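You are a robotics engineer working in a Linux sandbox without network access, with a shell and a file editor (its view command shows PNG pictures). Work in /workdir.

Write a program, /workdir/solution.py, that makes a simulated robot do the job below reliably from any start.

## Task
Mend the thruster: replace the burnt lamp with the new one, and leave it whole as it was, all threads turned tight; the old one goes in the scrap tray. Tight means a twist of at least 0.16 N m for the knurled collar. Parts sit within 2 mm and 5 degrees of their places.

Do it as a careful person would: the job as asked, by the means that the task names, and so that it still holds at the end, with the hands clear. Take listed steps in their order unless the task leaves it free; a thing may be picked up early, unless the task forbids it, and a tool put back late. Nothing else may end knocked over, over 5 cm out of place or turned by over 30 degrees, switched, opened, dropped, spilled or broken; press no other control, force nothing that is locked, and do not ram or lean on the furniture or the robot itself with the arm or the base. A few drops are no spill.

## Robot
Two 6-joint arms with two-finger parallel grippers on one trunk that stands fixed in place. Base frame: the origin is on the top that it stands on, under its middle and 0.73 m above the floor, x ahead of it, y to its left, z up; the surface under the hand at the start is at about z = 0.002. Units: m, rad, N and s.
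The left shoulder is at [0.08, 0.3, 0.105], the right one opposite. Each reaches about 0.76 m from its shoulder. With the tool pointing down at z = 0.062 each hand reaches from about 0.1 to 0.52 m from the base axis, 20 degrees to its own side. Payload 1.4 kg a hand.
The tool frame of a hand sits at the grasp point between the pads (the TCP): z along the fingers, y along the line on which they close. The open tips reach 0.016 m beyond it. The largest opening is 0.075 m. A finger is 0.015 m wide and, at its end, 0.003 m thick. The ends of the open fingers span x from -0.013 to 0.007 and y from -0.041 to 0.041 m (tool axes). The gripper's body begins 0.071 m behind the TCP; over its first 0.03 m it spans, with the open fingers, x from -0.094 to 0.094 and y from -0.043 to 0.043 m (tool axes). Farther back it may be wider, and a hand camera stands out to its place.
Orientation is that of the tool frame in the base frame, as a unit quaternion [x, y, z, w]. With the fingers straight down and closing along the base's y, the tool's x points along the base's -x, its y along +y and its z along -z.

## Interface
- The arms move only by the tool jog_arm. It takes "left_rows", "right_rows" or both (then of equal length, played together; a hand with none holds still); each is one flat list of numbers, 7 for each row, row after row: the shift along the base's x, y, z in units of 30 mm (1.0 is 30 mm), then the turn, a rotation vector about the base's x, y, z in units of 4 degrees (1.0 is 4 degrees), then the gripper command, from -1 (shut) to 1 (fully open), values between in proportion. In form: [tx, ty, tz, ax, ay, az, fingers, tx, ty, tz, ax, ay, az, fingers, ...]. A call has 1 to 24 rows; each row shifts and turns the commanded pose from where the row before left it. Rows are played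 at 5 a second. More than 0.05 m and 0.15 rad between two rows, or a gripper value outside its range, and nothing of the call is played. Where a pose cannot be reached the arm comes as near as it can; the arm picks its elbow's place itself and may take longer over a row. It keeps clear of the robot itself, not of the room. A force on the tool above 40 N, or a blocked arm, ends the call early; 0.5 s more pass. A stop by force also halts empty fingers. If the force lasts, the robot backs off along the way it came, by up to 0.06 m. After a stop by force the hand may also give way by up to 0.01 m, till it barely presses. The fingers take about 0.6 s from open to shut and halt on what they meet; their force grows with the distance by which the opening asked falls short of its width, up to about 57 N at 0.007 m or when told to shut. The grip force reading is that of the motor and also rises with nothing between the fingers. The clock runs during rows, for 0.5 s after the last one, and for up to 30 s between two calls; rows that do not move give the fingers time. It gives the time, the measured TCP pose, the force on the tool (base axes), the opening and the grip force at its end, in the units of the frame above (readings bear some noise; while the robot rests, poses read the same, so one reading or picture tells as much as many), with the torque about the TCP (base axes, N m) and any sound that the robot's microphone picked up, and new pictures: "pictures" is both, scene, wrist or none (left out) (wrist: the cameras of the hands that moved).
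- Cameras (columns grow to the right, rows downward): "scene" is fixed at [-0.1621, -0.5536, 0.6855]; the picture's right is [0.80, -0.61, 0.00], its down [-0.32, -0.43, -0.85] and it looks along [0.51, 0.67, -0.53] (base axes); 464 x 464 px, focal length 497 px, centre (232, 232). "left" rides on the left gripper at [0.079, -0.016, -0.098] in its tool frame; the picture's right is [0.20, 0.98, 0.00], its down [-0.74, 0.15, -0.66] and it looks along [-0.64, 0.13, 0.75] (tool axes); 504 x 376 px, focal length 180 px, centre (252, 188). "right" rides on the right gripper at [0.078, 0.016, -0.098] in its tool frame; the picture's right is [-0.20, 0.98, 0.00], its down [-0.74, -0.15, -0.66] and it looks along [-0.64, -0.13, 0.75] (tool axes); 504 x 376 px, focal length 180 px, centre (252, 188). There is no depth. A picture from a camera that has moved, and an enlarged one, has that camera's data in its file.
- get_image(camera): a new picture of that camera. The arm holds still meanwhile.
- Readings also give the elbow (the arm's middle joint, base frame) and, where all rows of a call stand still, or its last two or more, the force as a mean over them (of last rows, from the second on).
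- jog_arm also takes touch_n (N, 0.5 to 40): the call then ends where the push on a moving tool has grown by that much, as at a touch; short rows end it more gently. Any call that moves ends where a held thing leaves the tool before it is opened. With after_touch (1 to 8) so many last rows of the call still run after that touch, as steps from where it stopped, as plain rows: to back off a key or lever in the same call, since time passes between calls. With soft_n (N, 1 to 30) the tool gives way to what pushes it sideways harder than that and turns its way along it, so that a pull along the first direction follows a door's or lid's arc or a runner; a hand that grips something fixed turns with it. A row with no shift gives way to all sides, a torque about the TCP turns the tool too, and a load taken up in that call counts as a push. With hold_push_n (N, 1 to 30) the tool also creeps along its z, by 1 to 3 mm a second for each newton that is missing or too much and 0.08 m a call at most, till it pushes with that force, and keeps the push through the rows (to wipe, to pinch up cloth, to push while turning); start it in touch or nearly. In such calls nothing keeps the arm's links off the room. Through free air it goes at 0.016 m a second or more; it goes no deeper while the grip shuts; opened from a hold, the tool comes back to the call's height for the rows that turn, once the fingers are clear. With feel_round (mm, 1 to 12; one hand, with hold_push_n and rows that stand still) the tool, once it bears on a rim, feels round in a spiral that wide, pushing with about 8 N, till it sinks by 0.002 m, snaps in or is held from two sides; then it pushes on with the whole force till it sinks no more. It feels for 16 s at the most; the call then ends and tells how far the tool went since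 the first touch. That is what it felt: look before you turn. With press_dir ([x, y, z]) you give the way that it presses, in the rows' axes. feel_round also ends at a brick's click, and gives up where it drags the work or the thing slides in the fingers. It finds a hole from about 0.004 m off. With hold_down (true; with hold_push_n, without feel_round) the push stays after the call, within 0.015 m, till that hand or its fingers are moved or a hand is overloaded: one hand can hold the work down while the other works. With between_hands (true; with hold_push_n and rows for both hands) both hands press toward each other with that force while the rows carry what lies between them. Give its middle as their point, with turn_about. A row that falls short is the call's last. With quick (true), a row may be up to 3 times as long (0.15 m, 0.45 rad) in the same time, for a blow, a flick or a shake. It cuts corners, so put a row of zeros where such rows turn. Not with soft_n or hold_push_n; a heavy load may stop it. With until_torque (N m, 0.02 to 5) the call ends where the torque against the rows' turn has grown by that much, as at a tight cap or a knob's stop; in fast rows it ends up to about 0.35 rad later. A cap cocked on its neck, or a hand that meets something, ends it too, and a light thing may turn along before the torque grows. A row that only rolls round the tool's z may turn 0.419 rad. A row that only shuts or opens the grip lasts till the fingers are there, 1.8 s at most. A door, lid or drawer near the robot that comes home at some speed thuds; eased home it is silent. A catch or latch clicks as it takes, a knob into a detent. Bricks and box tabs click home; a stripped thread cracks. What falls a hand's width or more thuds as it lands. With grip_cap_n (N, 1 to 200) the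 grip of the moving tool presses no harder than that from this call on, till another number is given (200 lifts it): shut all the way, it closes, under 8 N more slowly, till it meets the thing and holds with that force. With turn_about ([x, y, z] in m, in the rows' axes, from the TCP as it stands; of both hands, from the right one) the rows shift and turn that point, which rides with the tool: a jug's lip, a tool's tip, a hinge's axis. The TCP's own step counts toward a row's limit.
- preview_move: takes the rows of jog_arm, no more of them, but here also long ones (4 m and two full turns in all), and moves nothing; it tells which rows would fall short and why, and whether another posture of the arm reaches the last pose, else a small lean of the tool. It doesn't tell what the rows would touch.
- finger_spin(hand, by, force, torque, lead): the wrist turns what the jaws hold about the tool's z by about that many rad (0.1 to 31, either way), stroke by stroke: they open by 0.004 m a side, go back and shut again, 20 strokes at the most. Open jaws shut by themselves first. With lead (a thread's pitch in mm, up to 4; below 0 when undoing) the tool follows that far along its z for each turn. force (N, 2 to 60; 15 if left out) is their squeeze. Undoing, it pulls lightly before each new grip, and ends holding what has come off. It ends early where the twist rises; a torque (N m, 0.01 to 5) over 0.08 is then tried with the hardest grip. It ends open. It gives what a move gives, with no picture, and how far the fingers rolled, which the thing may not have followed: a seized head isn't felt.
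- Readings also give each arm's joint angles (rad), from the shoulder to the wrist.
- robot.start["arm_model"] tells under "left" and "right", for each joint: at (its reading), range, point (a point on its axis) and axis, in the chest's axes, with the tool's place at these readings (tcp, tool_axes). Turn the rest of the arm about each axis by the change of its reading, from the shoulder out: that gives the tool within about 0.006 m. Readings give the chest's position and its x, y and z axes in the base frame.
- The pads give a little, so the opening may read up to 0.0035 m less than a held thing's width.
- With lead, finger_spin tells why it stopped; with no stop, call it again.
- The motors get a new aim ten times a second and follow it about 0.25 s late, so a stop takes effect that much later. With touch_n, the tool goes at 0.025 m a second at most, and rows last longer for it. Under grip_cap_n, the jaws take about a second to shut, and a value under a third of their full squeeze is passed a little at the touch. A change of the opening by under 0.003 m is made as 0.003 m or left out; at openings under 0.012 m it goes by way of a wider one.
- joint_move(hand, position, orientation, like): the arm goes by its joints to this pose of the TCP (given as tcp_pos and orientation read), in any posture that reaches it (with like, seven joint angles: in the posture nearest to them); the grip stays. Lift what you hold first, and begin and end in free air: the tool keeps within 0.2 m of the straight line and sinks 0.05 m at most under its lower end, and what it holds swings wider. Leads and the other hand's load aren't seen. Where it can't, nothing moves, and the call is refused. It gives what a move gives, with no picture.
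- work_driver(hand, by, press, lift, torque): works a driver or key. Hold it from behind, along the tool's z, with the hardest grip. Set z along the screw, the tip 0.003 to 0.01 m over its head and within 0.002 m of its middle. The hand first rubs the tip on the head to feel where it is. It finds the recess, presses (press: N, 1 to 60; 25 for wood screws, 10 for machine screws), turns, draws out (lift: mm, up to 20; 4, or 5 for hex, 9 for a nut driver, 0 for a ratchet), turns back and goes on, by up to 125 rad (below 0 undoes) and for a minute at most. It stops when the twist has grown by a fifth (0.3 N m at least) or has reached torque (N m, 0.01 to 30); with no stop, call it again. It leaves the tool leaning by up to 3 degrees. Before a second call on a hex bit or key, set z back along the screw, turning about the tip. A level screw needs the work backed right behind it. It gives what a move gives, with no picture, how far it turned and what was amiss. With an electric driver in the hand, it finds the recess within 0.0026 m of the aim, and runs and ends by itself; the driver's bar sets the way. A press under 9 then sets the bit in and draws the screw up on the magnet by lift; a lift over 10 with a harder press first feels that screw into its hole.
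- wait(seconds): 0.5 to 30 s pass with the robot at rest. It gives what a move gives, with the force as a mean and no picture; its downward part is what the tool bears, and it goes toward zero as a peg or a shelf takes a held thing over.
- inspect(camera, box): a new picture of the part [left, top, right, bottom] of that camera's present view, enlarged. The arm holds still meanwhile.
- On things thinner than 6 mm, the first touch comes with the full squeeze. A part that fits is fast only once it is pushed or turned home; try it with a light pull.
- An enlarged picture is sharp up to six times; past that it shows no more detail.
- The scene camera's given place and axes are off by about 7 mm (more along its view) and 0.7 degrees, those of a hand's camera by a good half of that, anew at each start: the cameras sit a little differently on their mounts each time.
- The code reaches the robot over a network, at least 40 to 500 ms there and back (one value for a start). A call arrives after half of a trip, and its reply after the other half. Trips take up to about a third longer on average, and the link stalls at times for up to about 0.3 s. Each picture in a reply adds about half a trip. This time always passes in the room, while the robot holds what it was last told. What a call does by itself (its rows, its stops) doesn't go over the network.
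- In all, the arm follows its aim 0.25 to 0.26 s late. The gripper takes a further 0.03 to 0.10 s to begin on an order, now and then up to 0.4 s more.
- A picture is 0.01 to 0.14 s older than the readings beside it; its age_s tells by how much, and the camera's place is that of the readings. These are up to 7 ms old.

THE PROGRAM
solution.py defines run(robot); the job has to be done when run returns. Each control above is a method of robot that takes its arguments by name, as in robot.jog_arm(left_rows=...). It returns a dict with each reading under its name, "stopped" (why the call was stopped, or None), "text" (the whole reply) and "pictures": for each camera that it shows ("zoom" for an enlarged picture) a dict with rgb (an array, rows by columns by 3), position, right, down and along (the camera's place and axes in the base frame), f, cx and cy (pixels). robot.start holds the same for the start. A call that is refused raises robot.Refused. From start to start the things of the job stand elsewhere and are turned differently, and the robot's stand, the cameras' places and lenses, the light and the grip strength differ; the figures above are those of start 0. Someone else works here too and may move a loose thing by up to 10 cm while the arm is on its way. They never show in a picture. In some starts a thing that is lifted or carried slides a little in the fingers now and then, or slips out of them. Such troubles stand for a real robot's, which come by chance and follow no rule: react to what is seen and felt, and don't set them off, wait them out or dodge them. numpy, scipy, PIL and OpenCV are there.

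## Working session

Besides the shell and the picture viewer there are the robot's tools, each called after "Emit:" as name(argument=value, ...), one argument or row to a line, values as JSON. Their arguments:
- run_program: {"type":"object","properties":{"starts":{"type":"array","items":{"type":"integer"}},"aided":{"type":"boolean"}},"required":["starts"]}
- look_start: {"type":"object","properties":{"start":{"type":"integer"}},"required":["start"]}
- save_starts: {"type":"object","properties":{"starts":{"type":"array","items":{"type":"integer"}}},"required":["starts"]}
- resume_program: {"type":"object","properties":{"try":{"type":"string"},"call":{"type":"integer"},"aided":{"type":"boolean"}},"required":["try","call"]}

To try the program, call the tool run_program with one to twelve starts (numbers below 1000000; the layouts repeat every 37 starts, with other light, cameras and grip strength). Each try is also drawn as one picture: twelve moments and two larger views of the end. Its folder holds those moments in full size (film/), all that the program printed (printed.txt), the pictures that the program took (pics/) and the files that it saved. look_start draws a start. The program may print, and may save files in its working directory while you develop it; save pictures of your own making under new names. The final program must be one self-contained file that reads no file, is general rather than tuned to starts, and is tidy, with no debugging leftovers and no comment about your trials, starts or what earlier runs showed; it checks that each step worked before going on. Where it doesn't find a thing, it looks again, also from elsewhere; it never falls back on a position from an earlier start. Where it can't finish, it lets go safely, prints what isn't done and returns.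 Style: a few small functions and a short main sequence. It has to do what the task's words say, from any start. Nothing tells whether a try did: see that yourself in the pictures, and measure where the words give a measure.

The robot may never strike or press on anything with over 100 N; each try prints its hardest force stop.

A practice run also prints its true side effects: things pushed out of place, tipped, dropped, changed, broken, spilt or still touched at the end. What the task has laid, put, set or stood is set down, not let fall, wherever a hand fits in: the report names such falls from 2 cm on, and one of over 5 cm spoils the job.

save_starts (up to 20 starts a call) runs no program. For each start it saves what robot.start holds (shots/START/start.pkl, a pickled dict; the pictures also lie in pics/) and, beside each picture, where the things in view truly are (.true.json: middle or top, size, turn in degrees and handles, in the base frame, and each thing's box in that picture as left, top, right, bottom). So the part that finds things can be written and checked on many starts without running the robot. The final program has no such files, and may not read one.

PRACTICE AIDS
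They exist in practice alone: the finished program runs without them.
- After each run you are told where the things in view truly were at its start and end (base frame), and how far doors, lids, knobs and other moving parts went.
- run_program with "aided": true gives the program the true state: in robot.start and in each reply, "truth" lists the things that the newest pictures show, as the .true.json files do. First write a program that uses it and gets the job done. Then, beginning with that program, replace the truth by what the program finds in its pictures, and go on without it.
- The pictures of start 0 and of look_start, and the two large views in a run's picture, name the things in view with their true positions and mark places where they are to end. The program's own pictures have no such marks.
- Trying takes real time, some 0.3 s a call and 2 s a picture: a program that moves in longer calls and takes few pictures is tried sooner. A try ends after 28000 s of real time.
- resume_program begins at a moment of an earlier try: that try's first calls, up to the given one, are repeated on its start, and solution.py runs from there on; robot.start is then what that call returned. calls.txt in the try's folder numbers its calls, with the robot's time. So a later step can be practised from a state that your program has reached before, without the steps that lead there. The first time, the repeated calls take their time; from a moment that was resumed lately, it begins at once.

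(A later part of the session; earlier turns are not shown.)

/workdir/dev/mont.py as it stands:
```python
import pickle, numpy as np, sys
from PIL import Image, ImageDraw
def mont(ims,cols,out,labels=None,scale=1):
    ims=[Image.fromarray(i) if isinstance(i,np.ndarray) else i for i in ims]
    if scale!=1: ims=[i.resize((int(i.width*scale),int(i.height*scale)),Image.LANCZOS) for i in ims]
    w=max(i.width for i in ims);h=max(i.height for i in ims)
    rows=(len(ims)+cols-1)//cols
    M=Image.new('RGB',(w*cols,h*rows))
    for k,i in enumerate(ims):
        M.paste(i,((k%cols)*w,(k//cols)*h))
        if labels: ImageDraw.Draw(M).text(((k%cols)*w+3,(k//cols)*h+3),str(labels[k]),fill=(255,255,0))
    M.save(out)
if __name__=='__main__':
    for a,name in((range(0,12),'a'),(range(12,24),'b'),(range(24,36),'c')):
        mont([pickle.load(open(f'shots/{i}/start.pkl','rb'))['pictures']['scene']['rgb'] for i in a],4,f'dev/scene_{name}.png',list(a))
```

```bash
cd /workdir; ls; ls dev; cat dev/core.py; cat dev/dbg.py; cat solution.py; tail -3 runs/012_start0/calls.txt
```

```text
dev
pics
runs
shots
solution.py
start0
__pycache__
core.py
dbg.py
grid.py
kin.py
lib0.py
m.png
m2.png
mont.py
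pm.py
scene_a.png
scene_b.png
scene_c.png
survey.py
t1.py
t2.py
t3.py
t4.py
import cv2
import numpy as np
from scipy.optimize import least_squares
from scipy.spatial.transform import Rotation as Rot

MAT_Z, CELL = 0.002, 0.01
CAMERA_AT = np.array([0.0786, -0.0164, -0.0975])
CAMERA_AXES = Rot.from_quat([-0.2722, -0.2212, 0.5913, 0.7262]).as_matrix()
TIP = np.array([0.005, 0.0015, 0.016])
UP = np.array([0.0, 0.0, 1.0])
OPEN = 0.075


class Trouble(Exception):
    pass


def turn(rotvec):
    return Rot.from_rotvec(rotvec).as_matrix()


def frame(place, axes):
    T = np.eye(4)
    T[:3, :3], T[:3, 3] = axes, place
    return T


def gap(a, b):
    return np.r_[b[:3, 3] - a[:3, 3], Rot.from_matrix(b[:3, :3] @ a[:3, :3].T).as_rotvec()]


def moved(T, step):
    step = np.r_[step, 0, 0, 0]
    return frame(T[:3, 3] + step[:3], turn(step[3:6]) @ T[:3, :3])


def blur(image, sigma):
    return cv2.GaussianBlur(np.asarray(image, np.float32), (0, 0), sigma)


class View:
    def __init__(self, picture, pose=None):
        self.rgb, self.f = picture["rgb"], picture["f"]
        self.centre = np.array([picture["cx"], picture["cy"]]) - 0.5
        if pose is None:
            pose = frame(picture["position"], np.array([picture[k] for k in ("right", "down", "along")]).T)
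        self.pose = pose

    def rays(self, uv):
        uv = (np.asarray(uv, float) - self.centre) / self.f
        return np.concatenate([uv, np.ones_like(uv[..., :1])], -1) @ self.pose[:3, :3].T

    def pixel(self, points):
        local = (np.asarray(points) - self.pose[:3, 3]) @ self.pose[:3, :3]
        return local[..., :2] / np.maximum(local[..., 2:], 1e-3) * self.f + self.centre

    def at_height(self, uv, z):
        rays = self.rays(uv)
        return self.pose[:3, 3] + rays * (z - self.pose[2, 3]) / rays[..., 2:]

    def sample(self, image, points):
        uv = self.pixel(points).astype(np.float32)
        return cv2.remap(image, uv[..., 0], uv[..., 1], cv2.INTER_LINEAR)


def mat_mask(rgb):
    r, g, b = np.moveaxis(blur(rgb, 1.5), -1, 0)
    return (b > 1.25 * r) & (b > 1.08 * g) & (g > 1.08 * r) & (b > 30)


def fit_to_grid(view, origin):
    """Refine the view's pose on the mat's ruling; origin is a crossing of two bold lines.
    Returns how far the bold lines lie from where origin puts them, or None without a sure fit."""
    mask = cv2.erode(mat_mask(view.rgb).astype(np.float32), np.ones((5, 5)))
    grey = np.log(view.rgb.sum(-1) + 30.0)
    lines = np.clip(grey - blur(grey * mask, view.f / 45) / (blur(mask, view.f / 45) + 1e-6), -0.15, 0.25)
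    lines = (lines * mask).astype(np.float32)
    ahead = (view.pose[:3, 3] + 0.3 * view.pose[2, 3] * view.pose[:3, 2])[:2]
    middle = origin + np.round((ahead - origin) / (5 * CELL)) * 5 * CELL
    ticks = np.arange(-240, 240) * CELL / 8
    offsets = np.meshgrid(ticks, ticks, indexing="ij")
    plane = np.dstack([offsets[0] + middle[0], offsets[1] + middle[1], 0 * offsets[0] + MAT_Z])
    k, nodes = 2 * np.pi / CELL, plane[4::8, 4::8]
    for stage in range(4):
        flat, seen = view.sample(lines, plane), view.sample(mask, plane)
        good = blur(seen, 6)[4::8, 4::8] > 0.6
        if good.sum() < 60:
            return None
        waves = np.dstack([(blur(flat * np.cos(k * a), 7) - 1j * blur(flat * np.sin(k * a), 7))[4::8, 4::8] * good
                           for a in offsets])

        def phase(step, where):
            eye, rays = view.pose[:3, 3] + step[:3], (nodes[where] - view.pose[:3, 3]) @ turn(step[3:]).T
            return k * (eye + rays * (MAT_Z - eye[2]) / rays[:, 2:] - nodes[where])[:, :2]

        if stage < 2:
            i, j = np.nonzero(good[:-1, :-1])
            near, far = (np.r_[i, i], np.r_[j, j]), (np.r_[i + 1, i], np.r_[j, j + 1])
            wave = waves[far] * waves[near].conj()
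            weight, first = np.abs(wave) ** 0.5, np.zeros(6)
            miss = lambda s: np.r_[(weight * (phase(s, far) - phase(s, near) - np.angle(wave))).ravel(), 100 * s[:2]]
        else:
            wave = waves[good]
            mean = np.angle(wave.sum(0))
            weight, first = np.abs(wave), np.r_[mean / k, 0, 0, 0, 0]
            miss = lambda s: (weight * (phase(s, good) - mean - np.angle(wave / np.exp(1j * mean)))).ravel()
        weight = np.minimum(weight / (np.percentile(weight, 70) + 1e-9), 1)
        view.pose = moved(view.pose, least_squares(miss, first, loss="cauchy", f_scale=0.05 if stage < 2 else 0.15,
                                                   x_scale=[0.2] * 3 + [1] * 3).x)
    view.quality = (np.abs(wave.sum(0)) / np.abs(wave).sum(0)).min(), good.sum()
    if view.quality[0] < 0.9:
        return None
    bold = [(flat.sum(a)[::8].reshape(-1, 5).sum(0) / (seen.sum(a)[::8].reshape(-1, 5).sum(0) + 1)).argmax()
            for a in (1, 0)]
    return ((np.array(bold) + 2) % 5 - 2) * CELL


class Arm:
    def __init__(self, model, chest):
        joints = [i for i, axis in enumerate(model["axis"]) if any(axis)]
        self.axes = [np.array(model["axis"][i]) / np.linalg.norm(model["axis"][i]) for i in joints]
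        self.points = np.array(model["point"])[joints] + chest
        self.home, self.range = np.array(model["at"])[joints], np.array(model["range"])[joints]
        self.tool = frame(np.array(model["tcp"]) + chest, Rot.from_matrix(np.array(model["tool_axes"]).T).as_matrix())

    def chain(self, q):
        T, links = np.eye(4), []
        for axis, point, angle in zip(self.axes, self.points, q - self.home):
            links.append((T[:3, :3] @ axis, T[:3, :3] @ point + T[:3, 3]))
            R = turn(axis * angle)
            T = T @ frame(point - R @ point, R)
        T = T @ self.tool
        return T, np.array([np.r_[np.cross(axis, T[:3, 3] - point), axis] for axis, point in links]).T

    def pose(self, q):
        return self.chain(q)[0]

    def joints(self, pose, q):
        for _ in range(30):
            T, jacobian = self.chain(q)
            step = np.linalg.solve(jacobian, gap(T, pose))
            q = q + step * min(1, 0.4 / (np.abs(step).max() + 1e-12))
            if np.abs(step).max() < 1e-4:
                break
        return q


class Hand:
    def __init__(self, robot):
        self.robot = robot
        self.arm = Arm(robot.start["arm_model"]["left"], np.array(robot.start["chest position"]))
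        self.shoulder = self.arm.points[0, :2]
        self.q, self.bias, self.jaws = self.arm.home, np.zeros(6), 1.0
        self.mount = frame(CAMERA_AT, CAMERA_AXES)
        self.origin = None
        self.read(robot.start)
        self.aim = self.q

    def read(self, reply):
        self.reply = reply
        pose = frame(reply["left_tcp_pos"], Rot.from_quat(reply["left_orientation"]).as_matrix())
        self.q = self.arm.joints(pose, self.q)
        self.width = reply["left_width"]

    @property
    def pose(self):
        return self.arm.pose(self.q + self.bias)

    @property
    def goal(self):
        return self.arm.pose(self.aim + self.bias)

    def stance(self, place, lean, spin=0.0, point=(0, 0, 0)):
        out = np.asarray(place)[:2] - self.shoulder
        axes = turn(UP * (np.arctan2(out[1], out[0]) + spin)) @ turn([0, np.pi - lean, 0])
        return frame(place - axes @ point, axes)

    def reach(self, pose):
        """The joint readings for this true pose; the tool leans outward as far as the wrist's limit demands."""
        out = np.r_[pose[:2, 3] - self.shoulder, 0]
        more = np.r_[0, 0, 0, 0.005 * np.cross(out, UP) / np.linalg.norm(out)]
        q = self.arm.joints(pose, self.aim + self.bias)
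        while q[3] - self.bias[3] > self.arm.range[3, 1] - 0.015:
            pose = moved(pose, more)
            q = self.arm.joints(pose, q)
        return q - self.bias

    def follow(self, poses, rest=0, **options):
        for first in range(0, len(poses), 20):
            rows, last = [], self.arm.pose(self.aim)
            for pose in poses[first:first + 20]:
                self.aim = self.reach(pose)
                read = self.arm.pose(self.aim)
                step, last = gap(last, read), read
                rows += [*step[:3] / 0.03, *np.degrees(step[3:]) / 4, self.jaws]
            rows += [0, 0, 0, 0, 0, 0, self.jaws] * rest
            self.read(self.robot.jog_arm(left_rows=[float(x) for x in rows], pictures="none", **options))
            if self.reply["stopped"] or "out of reach" in self.reply["text"]:
                self.aim = self.q
                return False
        return True

    def move(self, pose, pace=0.025, **options):
        start, self.aim = self.pose, self.q
        step = gap(start, pose)
        n = int(max(np.linalg.norm(step[:3]) / pace, np.linalg.norm(step[3:]) / 0.12)) + 1
        return self.follow([moved(start, step * (i + 1) / n) for i in range(n)], **options)

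    def shift(self, step, pace=0.005, **options):
        start, n = self.goal, int(np.linalg.norm(step) / pace) + 1
        return self.follow([moved(start, np.multiply(step, (i + 1) / n)) for i in range(n)], **options)

    def settle(self, pose, within=0.0005, tries=10):
        for k in range(tries):
            miss = gap(self.pose, pose)
            if np.linalg.norm(miss[:2]) < within and abs(miss[2]) < 2 * within and np.linalg.norm(miss[3:]) < 0.012:
                break
            self.follow([moved(self.goal, miss * [1, 1, 1, 0.7, 0.7, 0.7])])
        print('   settle', k, (miss[:3] * 1e3).round(1))

    def grip(self, width, **options):
        self.jaws = 2 * width / OPEN - 1
        self.follow([self.goal], rest=3, **options)

    def picture(self, box=None):
        reply = self.robot.inspect(camera="left", box=box) if box else self.robot.get_image(camera="left")
        return reply["pictures"]["zoom" if box else "left"]

    def look(self):
        view = View(self.picture(), self.pose @ self.mount)
        expected = view.pose[:2, 3]
        off = fit_to_grid(view, np.zeros(2) if self.origin is None else self.origin)
        if off is None:
            view.pose, view.sure = self.pose @ self.mount, False
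            return view
        if self.origin is None:
            self.origin = off
        else:
            view.pose[:2, 3] -= off
        view.sure = True
        self.bias = self.arm.joints(view.pose @ np.linalg.inv(self.mount), self.q + self.bias) - self.q
        return view

    def zoom(self, point, times):
        pose = self.pose @ self.mount
        local = (np.asarray(point) - pose[:3, 3]) @ pose[:3, :3]
        size = np.array([504, 376])
        half = size / 2 / times
        middle = np.clip(local[:2] / local[2] * 180.3 + size / 2, half, size - half)
        return View(self.picture([int(round(x)) for x in np.r_[middle - half, middle + half]]), pose)

    def calibrate(self):
        view = self.zoom((self.pose @ [*TIP, 1])[:3], 2.8)
        view.pose = frame(CAMERA_AT, CAMERA_AXES)
        blue = cv2.resize(blur(view.rgb[..., 2], 0.7), None, fx=4, fy=4, interpolation=cv2.INTER_CUBIC)
        rows, columns = (np.indices(blue.shape) - 1.5) / 4
        half, rays = np.array([0, self.width / 2 + TIP[1], 0]), []
        for side in (-1, 1):
            tip = view.pixel(TIP * [1, 0, 1] + side * half) + [0, 15]
            for reach in (60, 14):
                near = (abs(columns - tip[0]) < reach) & (abs(rows - tip[1]) < reach)
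                dark = near & (blue < np.percentile(blue[near], [4, 60]).mean())
                _, labels, stats, _ = cv2.connectedComponentsWithStats(dark.astype(np.uint8))
                finger = labels == 1 + stats[1:, 4].argmax()
                top = rows[finger].min()
                tip = [columns[finger & (rows < top + 2.5)].mean(), top]
            rays.append(view.rays(tip))
        depth, miss = np.linalg.lstsq(np.c_[-rays[0], rays[1]], 2 * half, rcond=None)[:2]
        eye = TIP * [1, 0, 1] - depth @ rays / 2
        print("mount", (eye - CAMERA_AT) * 1e3, np.sqrt(miss) * 1e3)
        self.mount = frame(eye, CAMERA_AXES)
"""dev-only: logging wrapper, truth access, resume state"""
import sys, pickle, numpy as np, time, copy
np.set_printoptions(precision=4,suppress=True,linewidth=220)
class Spy:
    def __init__(s,robot):
        s.robot=robot; s.start=robot.start; s.Refused=robot.Refused; s.n=0; s.truth=robot.start.get('truth'); s.hand=None; s.verbose=False; s.states={}
    def __getattr__(s,name):
        def call(**kw):
            if s.hand is not None and s.n: s.states[s.n]=s.last_state()
            r=getattr(s.robot,name)(**kw); s.n+=1
            if r.get('truth'): s.truth=r['truth']
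            ex=[l for l in r['text'].split('\n') if l and not l.startswith(('t:','left_','right_','chest','left joints allow','right joints allow','head pan','truth')) and 'times; it has' not in l and l!='taken']
            if ex or r['stopped']: print(f'   [{s.n}] {name}:',r['stopped'] or '',*ex)
            return r
        return call
    def last_state(s):
        return {k:copy.deepcopy(v) for k,v in s.hand.__dict__.items() if k not in('robot','reply')}
    def thing(s,name):
        for t in s.truth or []:
            if t['name']==name: return t
    def tell(s,*names):
        return ' '.join(f"{t['name'].split()[-1]}{t['centre']}y{t['yaw']:.0f}t{t['tilt']}" for t in s.truth or [] if 'centre' in t and any(n in t['name'] for n in names))
    def show(s,tag,*names):
        h=s.hand; r=h.reply
        from core import gap
        lag=gap(h.goal,h.pose)
        print(f"[{s.n}] {tag:9s} t{r['t']} p{np.round(h.pose[:3,3]*1e3,1)} lag{np.round(lag[:3]*1e3,1)}{np.round(np.degrees(lag[3:]),1)} F{r['left_force']} T{r['left_ft_torque']} w{r['left_width']} ff{r['left_finger_force']}",s.tell(*names))
    def save(s,name='state',**extra):
        pickle.dump(dict(state=s.last_state(),n=s.n,**extra),open(name+'.pkl','wb'))
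def restore(cls,robot,path):
    d=pickle.load(open(path,'rb')); h=cls.__new__(cls); h.__dict__.update(d['state']); h.robot=robot; h.read(robot.start); robot.hand=h; robot.n=d['n']
    return h,d
import sys; sys.path.insert(0,'/workdir/dev')
from core import *
from dbg import *
rad=np.radians
def run(robot):
    robot=Spy(robot); h,d=restore(Hand,robot,'/workdir/runs/011_start0/state.pkl')
    c=d['c']; L=rad(15); PAD=np.array([0,0,0.016])
    def go(xy,z,pace=0.025,**kw): 
        T=h.stance(np.r_[xy[:2],z],L,0,PAD); h.move(T,pace,**kw); return T
    def park(xy,z,*names):
        go(xy,0.175); robot.show('over',*names)
        T=go(xy,z+0.025); v=h.look(); h.settle(T); robot.show('low',*names); h.zoom((h.pose@[0,0,0.01,1])[:3],4)
        go(xy,z-0.003,0.004); robot.show('touch',*names)
        h.grip(OPEN); robot.show('open',*names)
        h.move(h.stance(np.r_[xy,0.06],L,0,PAD),0.015); robot.show('up',*names); h.look(); h.zoom(np.r_[xy,0.01],6)
        go(xy,0.175)
    T=go(c,0.1175,0.012); h.look(); h.settle(T); robot.show('at','cage'); h.zoom(c+[0,0,0.01],4)
    h.grip(0,grip_cap_n=12); robot.show('grip','cage')
    h.shift([0,0,0.02]); robot.show('lift','cage'); h.zoom(c+[0,0,0.015],4)
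    go(c,0.165,0.01); h.look(); robot.show('lift','cage'); h.zoom(c+[0,0,0.01],6)
    print([t for t in robot.truth if abs(t.get('centre',[0,9])[1]-0.08)<0.03])
    park(np.array([0.42,0.28]),0.0055,'cage')
    T=go(c,0.14); h.look(); h.settle(T); h.zoom(c+[0,0,0.005],6)
    T=go(c,0.1165,0.012); h.look(); h.settle(T); robot.show('at','lamp'); h.zoom(c+[0,0,0.005],4)
    h.grip(0,grip_cap_n=15); robot.show('grip','lamp')
    for i in range(4):
        h.shift([0,0,0.005]); robot.show('lift','lamp')
    h.zoom(c+[0,0,0.015],4)
    go(c,0.15,0.01); h.look(); robot.show('lift','lamp'); h.zoom(c+[0,0,0.0],6)
    robot.save(c=c)
173 311.3 s jog_arm
174 311.7 s get_image
175 312.7 s inspect
```

```bash
cd /workdir; cat dev/pm.py; python3 dev/pm.py 012 zoom -12: 4 1; ls runs/012_start0/pics | tail -30
```

```text
import sys,glob; sys.path.insert(0,'/workdir/dev')
from mont import *
# pm.py run pattern start end cols scale
run=glob.glob(f'/workdir/runs/{sys.argv[1]}*')[0]
f=[x for x in sorted(glob.glob(f'{run}/pics/*.png')) if any(k in x.split('/')[-1] for k in sys.argv[2].split(','))]
f=eval('f['+sys.argv[3]+']')
mont([Image.open(x) for x in f],int(sys.argv[4]),'/workdir/dev/m.png',[x.split('/')[-1] for x in f],float(sys.argv[5]))
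167_zoom.json
167_zoom.png
171_zoom.json
171_zoom.png
173_left.json
173_left.png
174_zoom.json
174_zoom.png
178_left.json
178_left.png
181_zoom.json
181_zoom.png
185_left.json
185_left.png
186_zoom.json
186_zoom.png
190_left.json
190_left.png
193_zoom.json
193_zoom.png
195_left.json
195_left.png
201_zoom.json
201_zoom.png
208_zoom.json
208_zoom.png
210_left.json
210_left.png
211_zoom.json
211_zoom.png
```

View /workdir/dev/m.png

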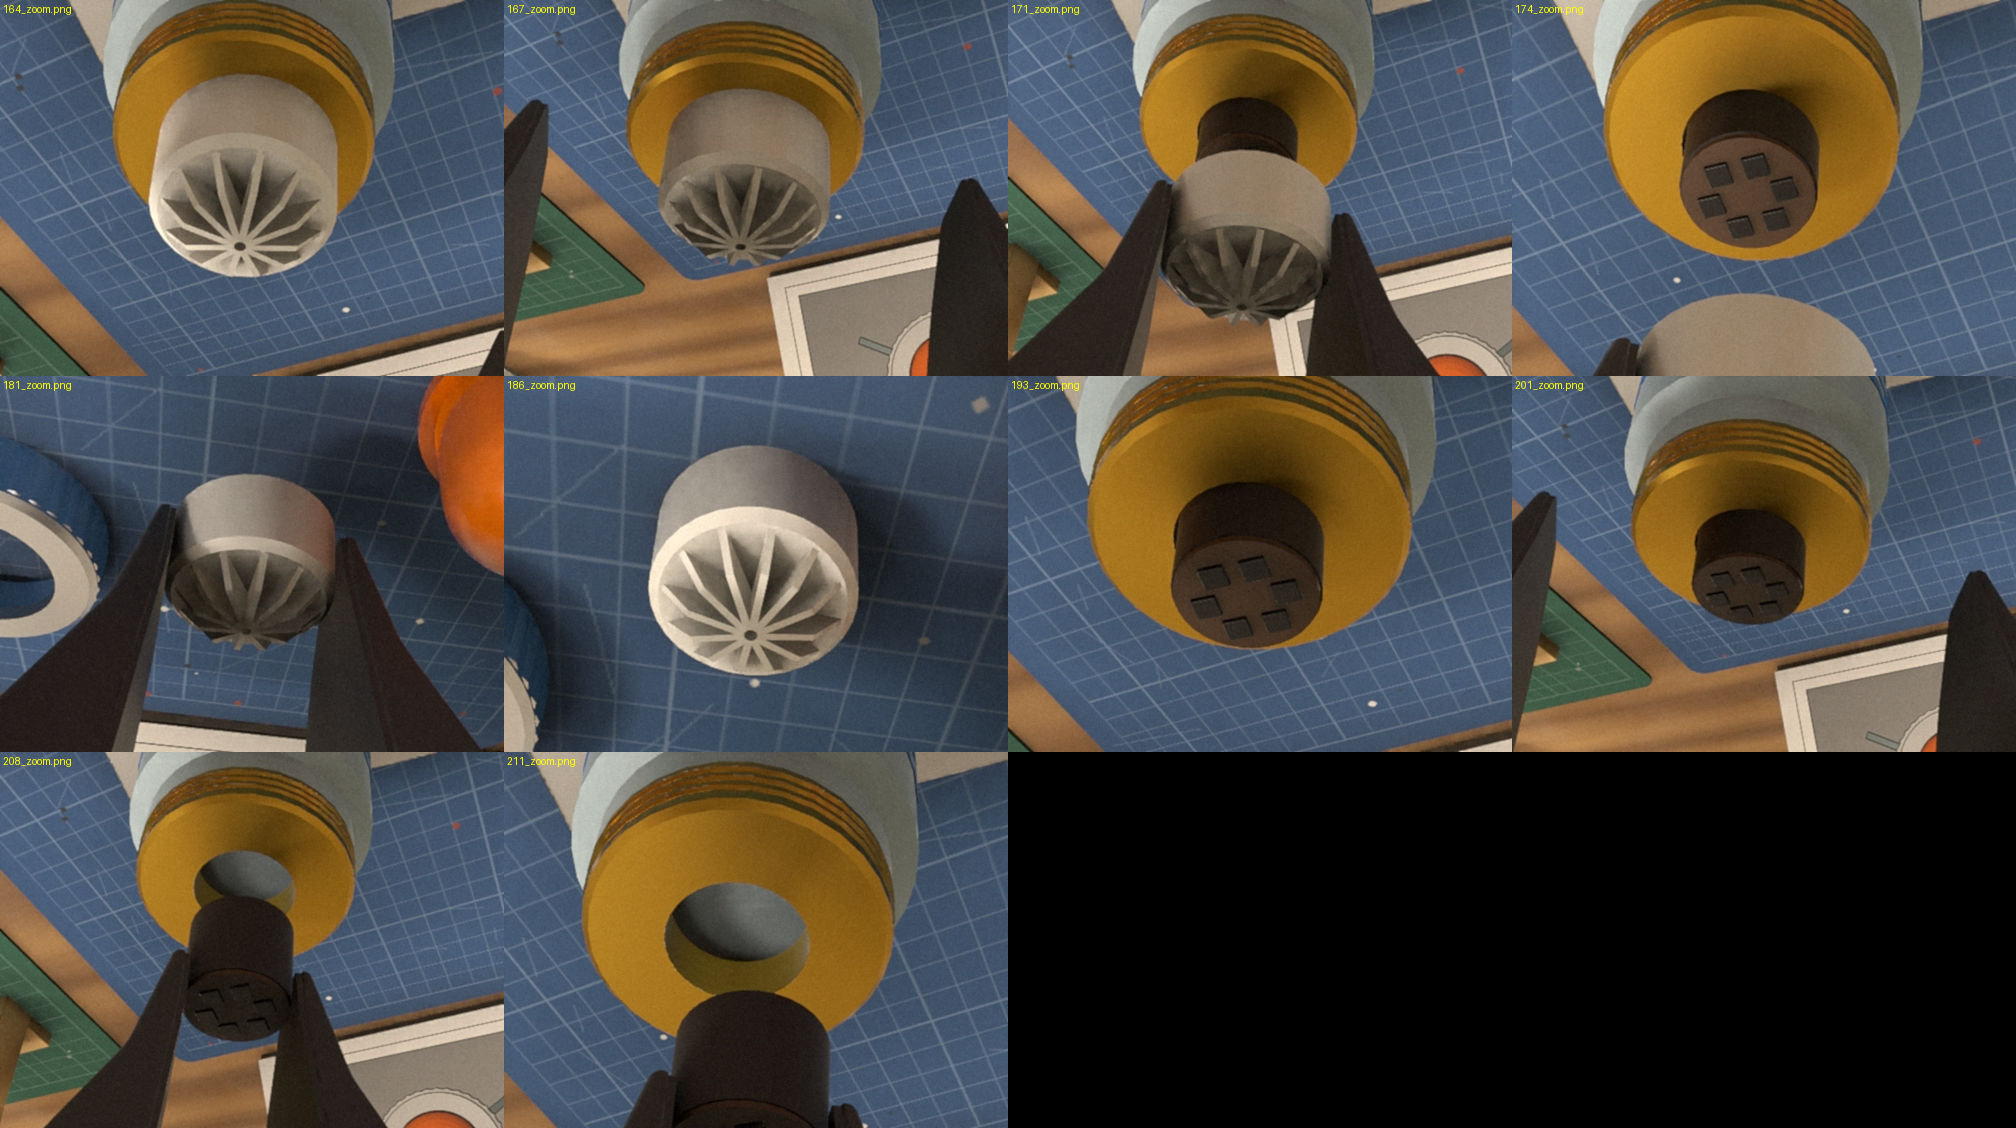

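```bash
cd /workdir; cat runs/012_start0/printed.txt | cut -c1-330; wc -l runs/012_start0/calls.txt; head -3 runs/012_start0/calls.txt; ls runs
```

```text
   settle 0 [ 0.   0.1 -1. ]
[134] at        t253.8 p[349.7  83.4 133.9] lag[-0.3  0.2  0.8][ 0.1 -0.1  0. ] F[1.2, 0.0, -1.0] T[0.03, 0.02, 0.03] w0.0751 ff0.0 cage[0.353, 0.082, 0.125]y-98t0
[136] grip      t260.2 p[348.6  82.9 133.6] lag[-1.3 -0.3  0.5][-0.6  0.5 -0.2] F[0.3, -1.2, -0.3] T[-0.01, 0.02, -0.04] w0.0296 ff13.5 cage[0.353, 0.082, 0.125]y-99t1
[137] lift      t262.1 p[348.2  83.  153.6] lag[-1.8 -0.2  0.5][-0.4  0.3 -0.3] F[-0.1, 0.1, 0.4] T[-0.01, 0.03, -0.02] w0.0296 ff13.2 cage[0.353, 0.083, 0.145]y-99t0
[140] lift      t264.2 p[349.2  84.9 180.6] lag[0.3 1.  0.4][ 0.   0.  -0.1] F[0.5, 0.4, -1.0] T[0.02, -0.01, 0.01] w0.0296 ff13.7 cage[0.354, 0.084, 0.172]y-98t0
[{'name': 'thruster body', 'centre': [0.353, 0.081, 0.058], 'size': [0.12, 0.09, 0.112], 'yaw': -97.0, 'tilt': 0, 'foot_top_z': [0.002, 0.114]}, {'name': 'vane cage', 'centre': [0.354, 0.084, 0.172], 'size': [0.03, 0.03, 0.022], 'yaw': -98.0, 'tilt': 0, 'foot_top_z': [0.161, 0.183]}, {'name': 'burnt lamp', 'centre': [0.353, 0.08
[142] over      t268.4 p[415.9 280.1 190.7] lag[ 0.  -0.1  0.3][ 0.5 -0.   0.4] F[-0.9, -0.5, -1.3] T[0.01, 0.03, -0.04] w0.0296 ff14.0 cage[0.418, 0.292, 0.183]y-64t1
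   settle 2 [ 0.3 -0.1  0.7]
[146] low       t273.6 p[415.6 280.3  45.3] lag[1.3 0.4 0.2][-0.2 -0.4 -0.4] F[-2.1, -0.1, -0.9] T[-0.01, 0.02, -0.01] w0.0296 ff13.7 cage[0.421, 0.284, 0.036]y-65t0
[148] touch     t276.5 p[415.5 279.8  22.6] lag[-0.4 -0.4  4.7][-0.1  0.1  0.2] F[-2.4, 0.1, 3.8] T[0.01, -0.06, 0.01] w0.0296 ff14.0 cage[0.421, 0.283, 0.013]y-64t0
[149] open      t278.5 p[416.4 276.5  22.2] lag[ 0.5 -3.7  4.2][-1.   0.1 -0.1] F[0.1, -1.1, 2.1] T[0.06, 0.07, 0.0] w0.0747 ff0.0 cage[0.421, 0.283, 0.013]y-64t0
[150] up        t280.2 p[413.6 282.4  67. ] lag[-2.3  2.1 -8.5][0.7 1.  0.1] F[-1.2, 0.7, -0.9] T[-0.06, -0.01, -0.01] w0.0751 ff0.1 cage[0.421, 0.283, 0.013]y-64t0
   settle 2 [ 0.4 -0.1  0.5]
   settle 5 [-0.1  0.2 -0.3]
[165] at        t298.1 p[349.8  83.2 132.3] lag[-0.4  0.5 -1.4][ 0.   0.3 -0.2] F[0.4, -0.6, 0.2] T[0.0, 0.01, -0.02] w0.0751 ff0.0 lamp[0.339, -0.018, 0.012]y142t0 lamp[0.353, 0.081, 0.115]y-98t0
[167] grip      t304.2 p[348.8  81.5 135. ] lag[-1.5 -1.3  1.4][-0.7  0.4 -0.2] F[-0.1, -0.6, -0.1] T[-0.01, 0.01, -0.01] w0.0189 ff14.9 lamp[0.339, -0.018, 0.012]y142t0 lamp[0.353, 0.081, 0.115]y-98t1
[168] lift      t305.5 p[349.1  82.  138.5] lag[-1.1 -0.7 -0.1][-0.7  0.3 -0.1] F[-0.9, 1.4, -0.8] T[-0.03, 0.0, 0.03] w0.0189 ff14.6 lamp[0.339, -0.018, 0.012]y142t0 lamp[0.353, 0.081, 0.118]y-98t1
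[169] lift      t306.8 p[349.2  81.7 144.1] lag[-1.  -1.1  0.4][-0.9  0.2 -0.2] F[0.1, 0.1, -0.1] T[0.03, 0.0, -0.03] w0.0189 ff15.0 lamp[0.339, -0.018, 0.012]y142t0 lamp[0.353, 0.081, 0.124]y-98t1
[170] lift      t308.2 p[348.7  82.1 149.9] lag[-1.5 -0.7  1.3][-0.9  0.2 -0.2] F[-0.7, 0.0, -0.8] T[-0.01, 0.01, 0.0] w0.0189 ff14.9 lamp[0.339, -0.018, 0.012]y142t0 lamp[0.352, 0.082, 0.13]y-98t1
[171] lift      t309.5 p[349.   81.7 155.1] lag[-1.3 -1.   1.4][-0.9  0.2 -0.2] F[-1.4, 0.3, -1.1] T[0.02, -0.01, -0.02] w0.0189 ff15.1 lamp[0.339, -0.018, 0.012]y142t0 lamp[0.353, 0.082, 0.135]y-98t1
[174] lift      t311.3 p[349.   84.8 164.7] lag[-0.1  0.8 -0.3][ 0.2 -0.2  0.1] F[0.0, 0.6, -0.5] T[-0.02, -0.05, -0.01] w0.0189 ff15.1 lamp[0.339, -0.018, 0.012]y142t0 lamp[0.353, 0.085, 0.145]y-97t0
175 runs/012_start0/calls.txt
1 1.4 s jog_arm
2 1.7 s inspect
3 4.0 s jog_arm
002_start1
004_start0
005_start0
006_start0
007_start0
008_start0
009_start0
009_start1
009_start12
009_start7
010_start0
011_start0
012_start0
```

```bash
cd /workdir; python3 dev/pm.py 011 zoom : 4 1; cp dev/m.png dev/m2.png; ls runs/010_start0/pics runs/011_start0/pics | grep png | tr '\n' ' '; cat dev/t4.py dev/mont.py; ls runs/012_start0 runs/012_start0/film
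```

```text
000_left.png 000_right.png 000_scene.png 002_zoom.png 004_left.png 007_left.png 015_left.png 022_zoom.png 090_left.png 091_zoom.png 095_left.png 096_zoom.png 097_zoom.png 101_left.png 107_zoom.png 112_left.png 113_zoom.png 116_left.png 123_zoom.png 125_left.png 132_zoom.png 135_zoom.png 137_left.png 139_zoom.png 140_zoom.png 143_left.png 150_zoom.png 154_left.png 155_zoom.png 159_left.png 163_zoom.png import sys,json,glob; sys.path.insert(0,'/workdir/dev')
from core import *
from mont import *
def load(f):
    d=json.load(open(f[:-4]+'.json')); d['rgb']=np.array(Image.open(f).convert('RGB')); return d
if __name__=='__main__':
    p=load(sorted(glob.glob('runs/008_start0/pics/*zoom.png'))[0])
    r, g, b = np.moveaxis(blur(p['rgb'], 0.7), -1, 0)
    dark = ((b - r) / (b + r + 1) < 0.17) & (r < 95)
    mont([p['rgb'],(dark*255).astype(np.uint8)],2,'dev/m.png')
    print(p['rgb'][170:200:3,88])
import pickle, numpy as np, sys
from PIL import Image, ImageDraw
def mont(ims,cols,out,labels=None,scale=1):
    ims=[Image.fromarray(i) if isinstance(i,np.ndarray) else i for i in ims]
    if scale!=1: ims=[i.resize((int(i.width*scale),int(i.height*scale)),Image.LANCZOS) for i in ims]
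    w=max(i.width for i in ims);h=max(i.height for i in ims)
    rows=(len(ims)+cols-1)//cols
    M=Image.new('RGB',(w*cols,h*rows))
    for k,i in enumerate(ims):
        M.paste(i,((k%cols)*w,(k//cols)*h))
        if labels: ImageDraw.Draw(M).text(((k%cols)*w+3,(k//cols)*h+3),str(labels[k]),fill=(255,255,0))
    M.save(out)
if __name__=='__main__':
    for a,name in((range(0,12),'a'),(range(12,24),'b'),(range(24,36),'c')):
        mont([pickle.load(open(f'shots/{i}/start.pkl','rb'))['pictures']['scene']['rgb'] for i in a],4,f'dev/scene_{name}.png',list(a))
runs/012_start0:
calls.txt
film
film.png
pics
printed.txt
solution.py
state.pkl

runs/012_start0/film:
00_171s.png
01_181s.png
02_190s.png
03_201s.png
04_216s.png
05_229s.png
06_242s.png
07_255s.png
08_270s.png
09_286s.png
10_304s.png
11_313s.png
```

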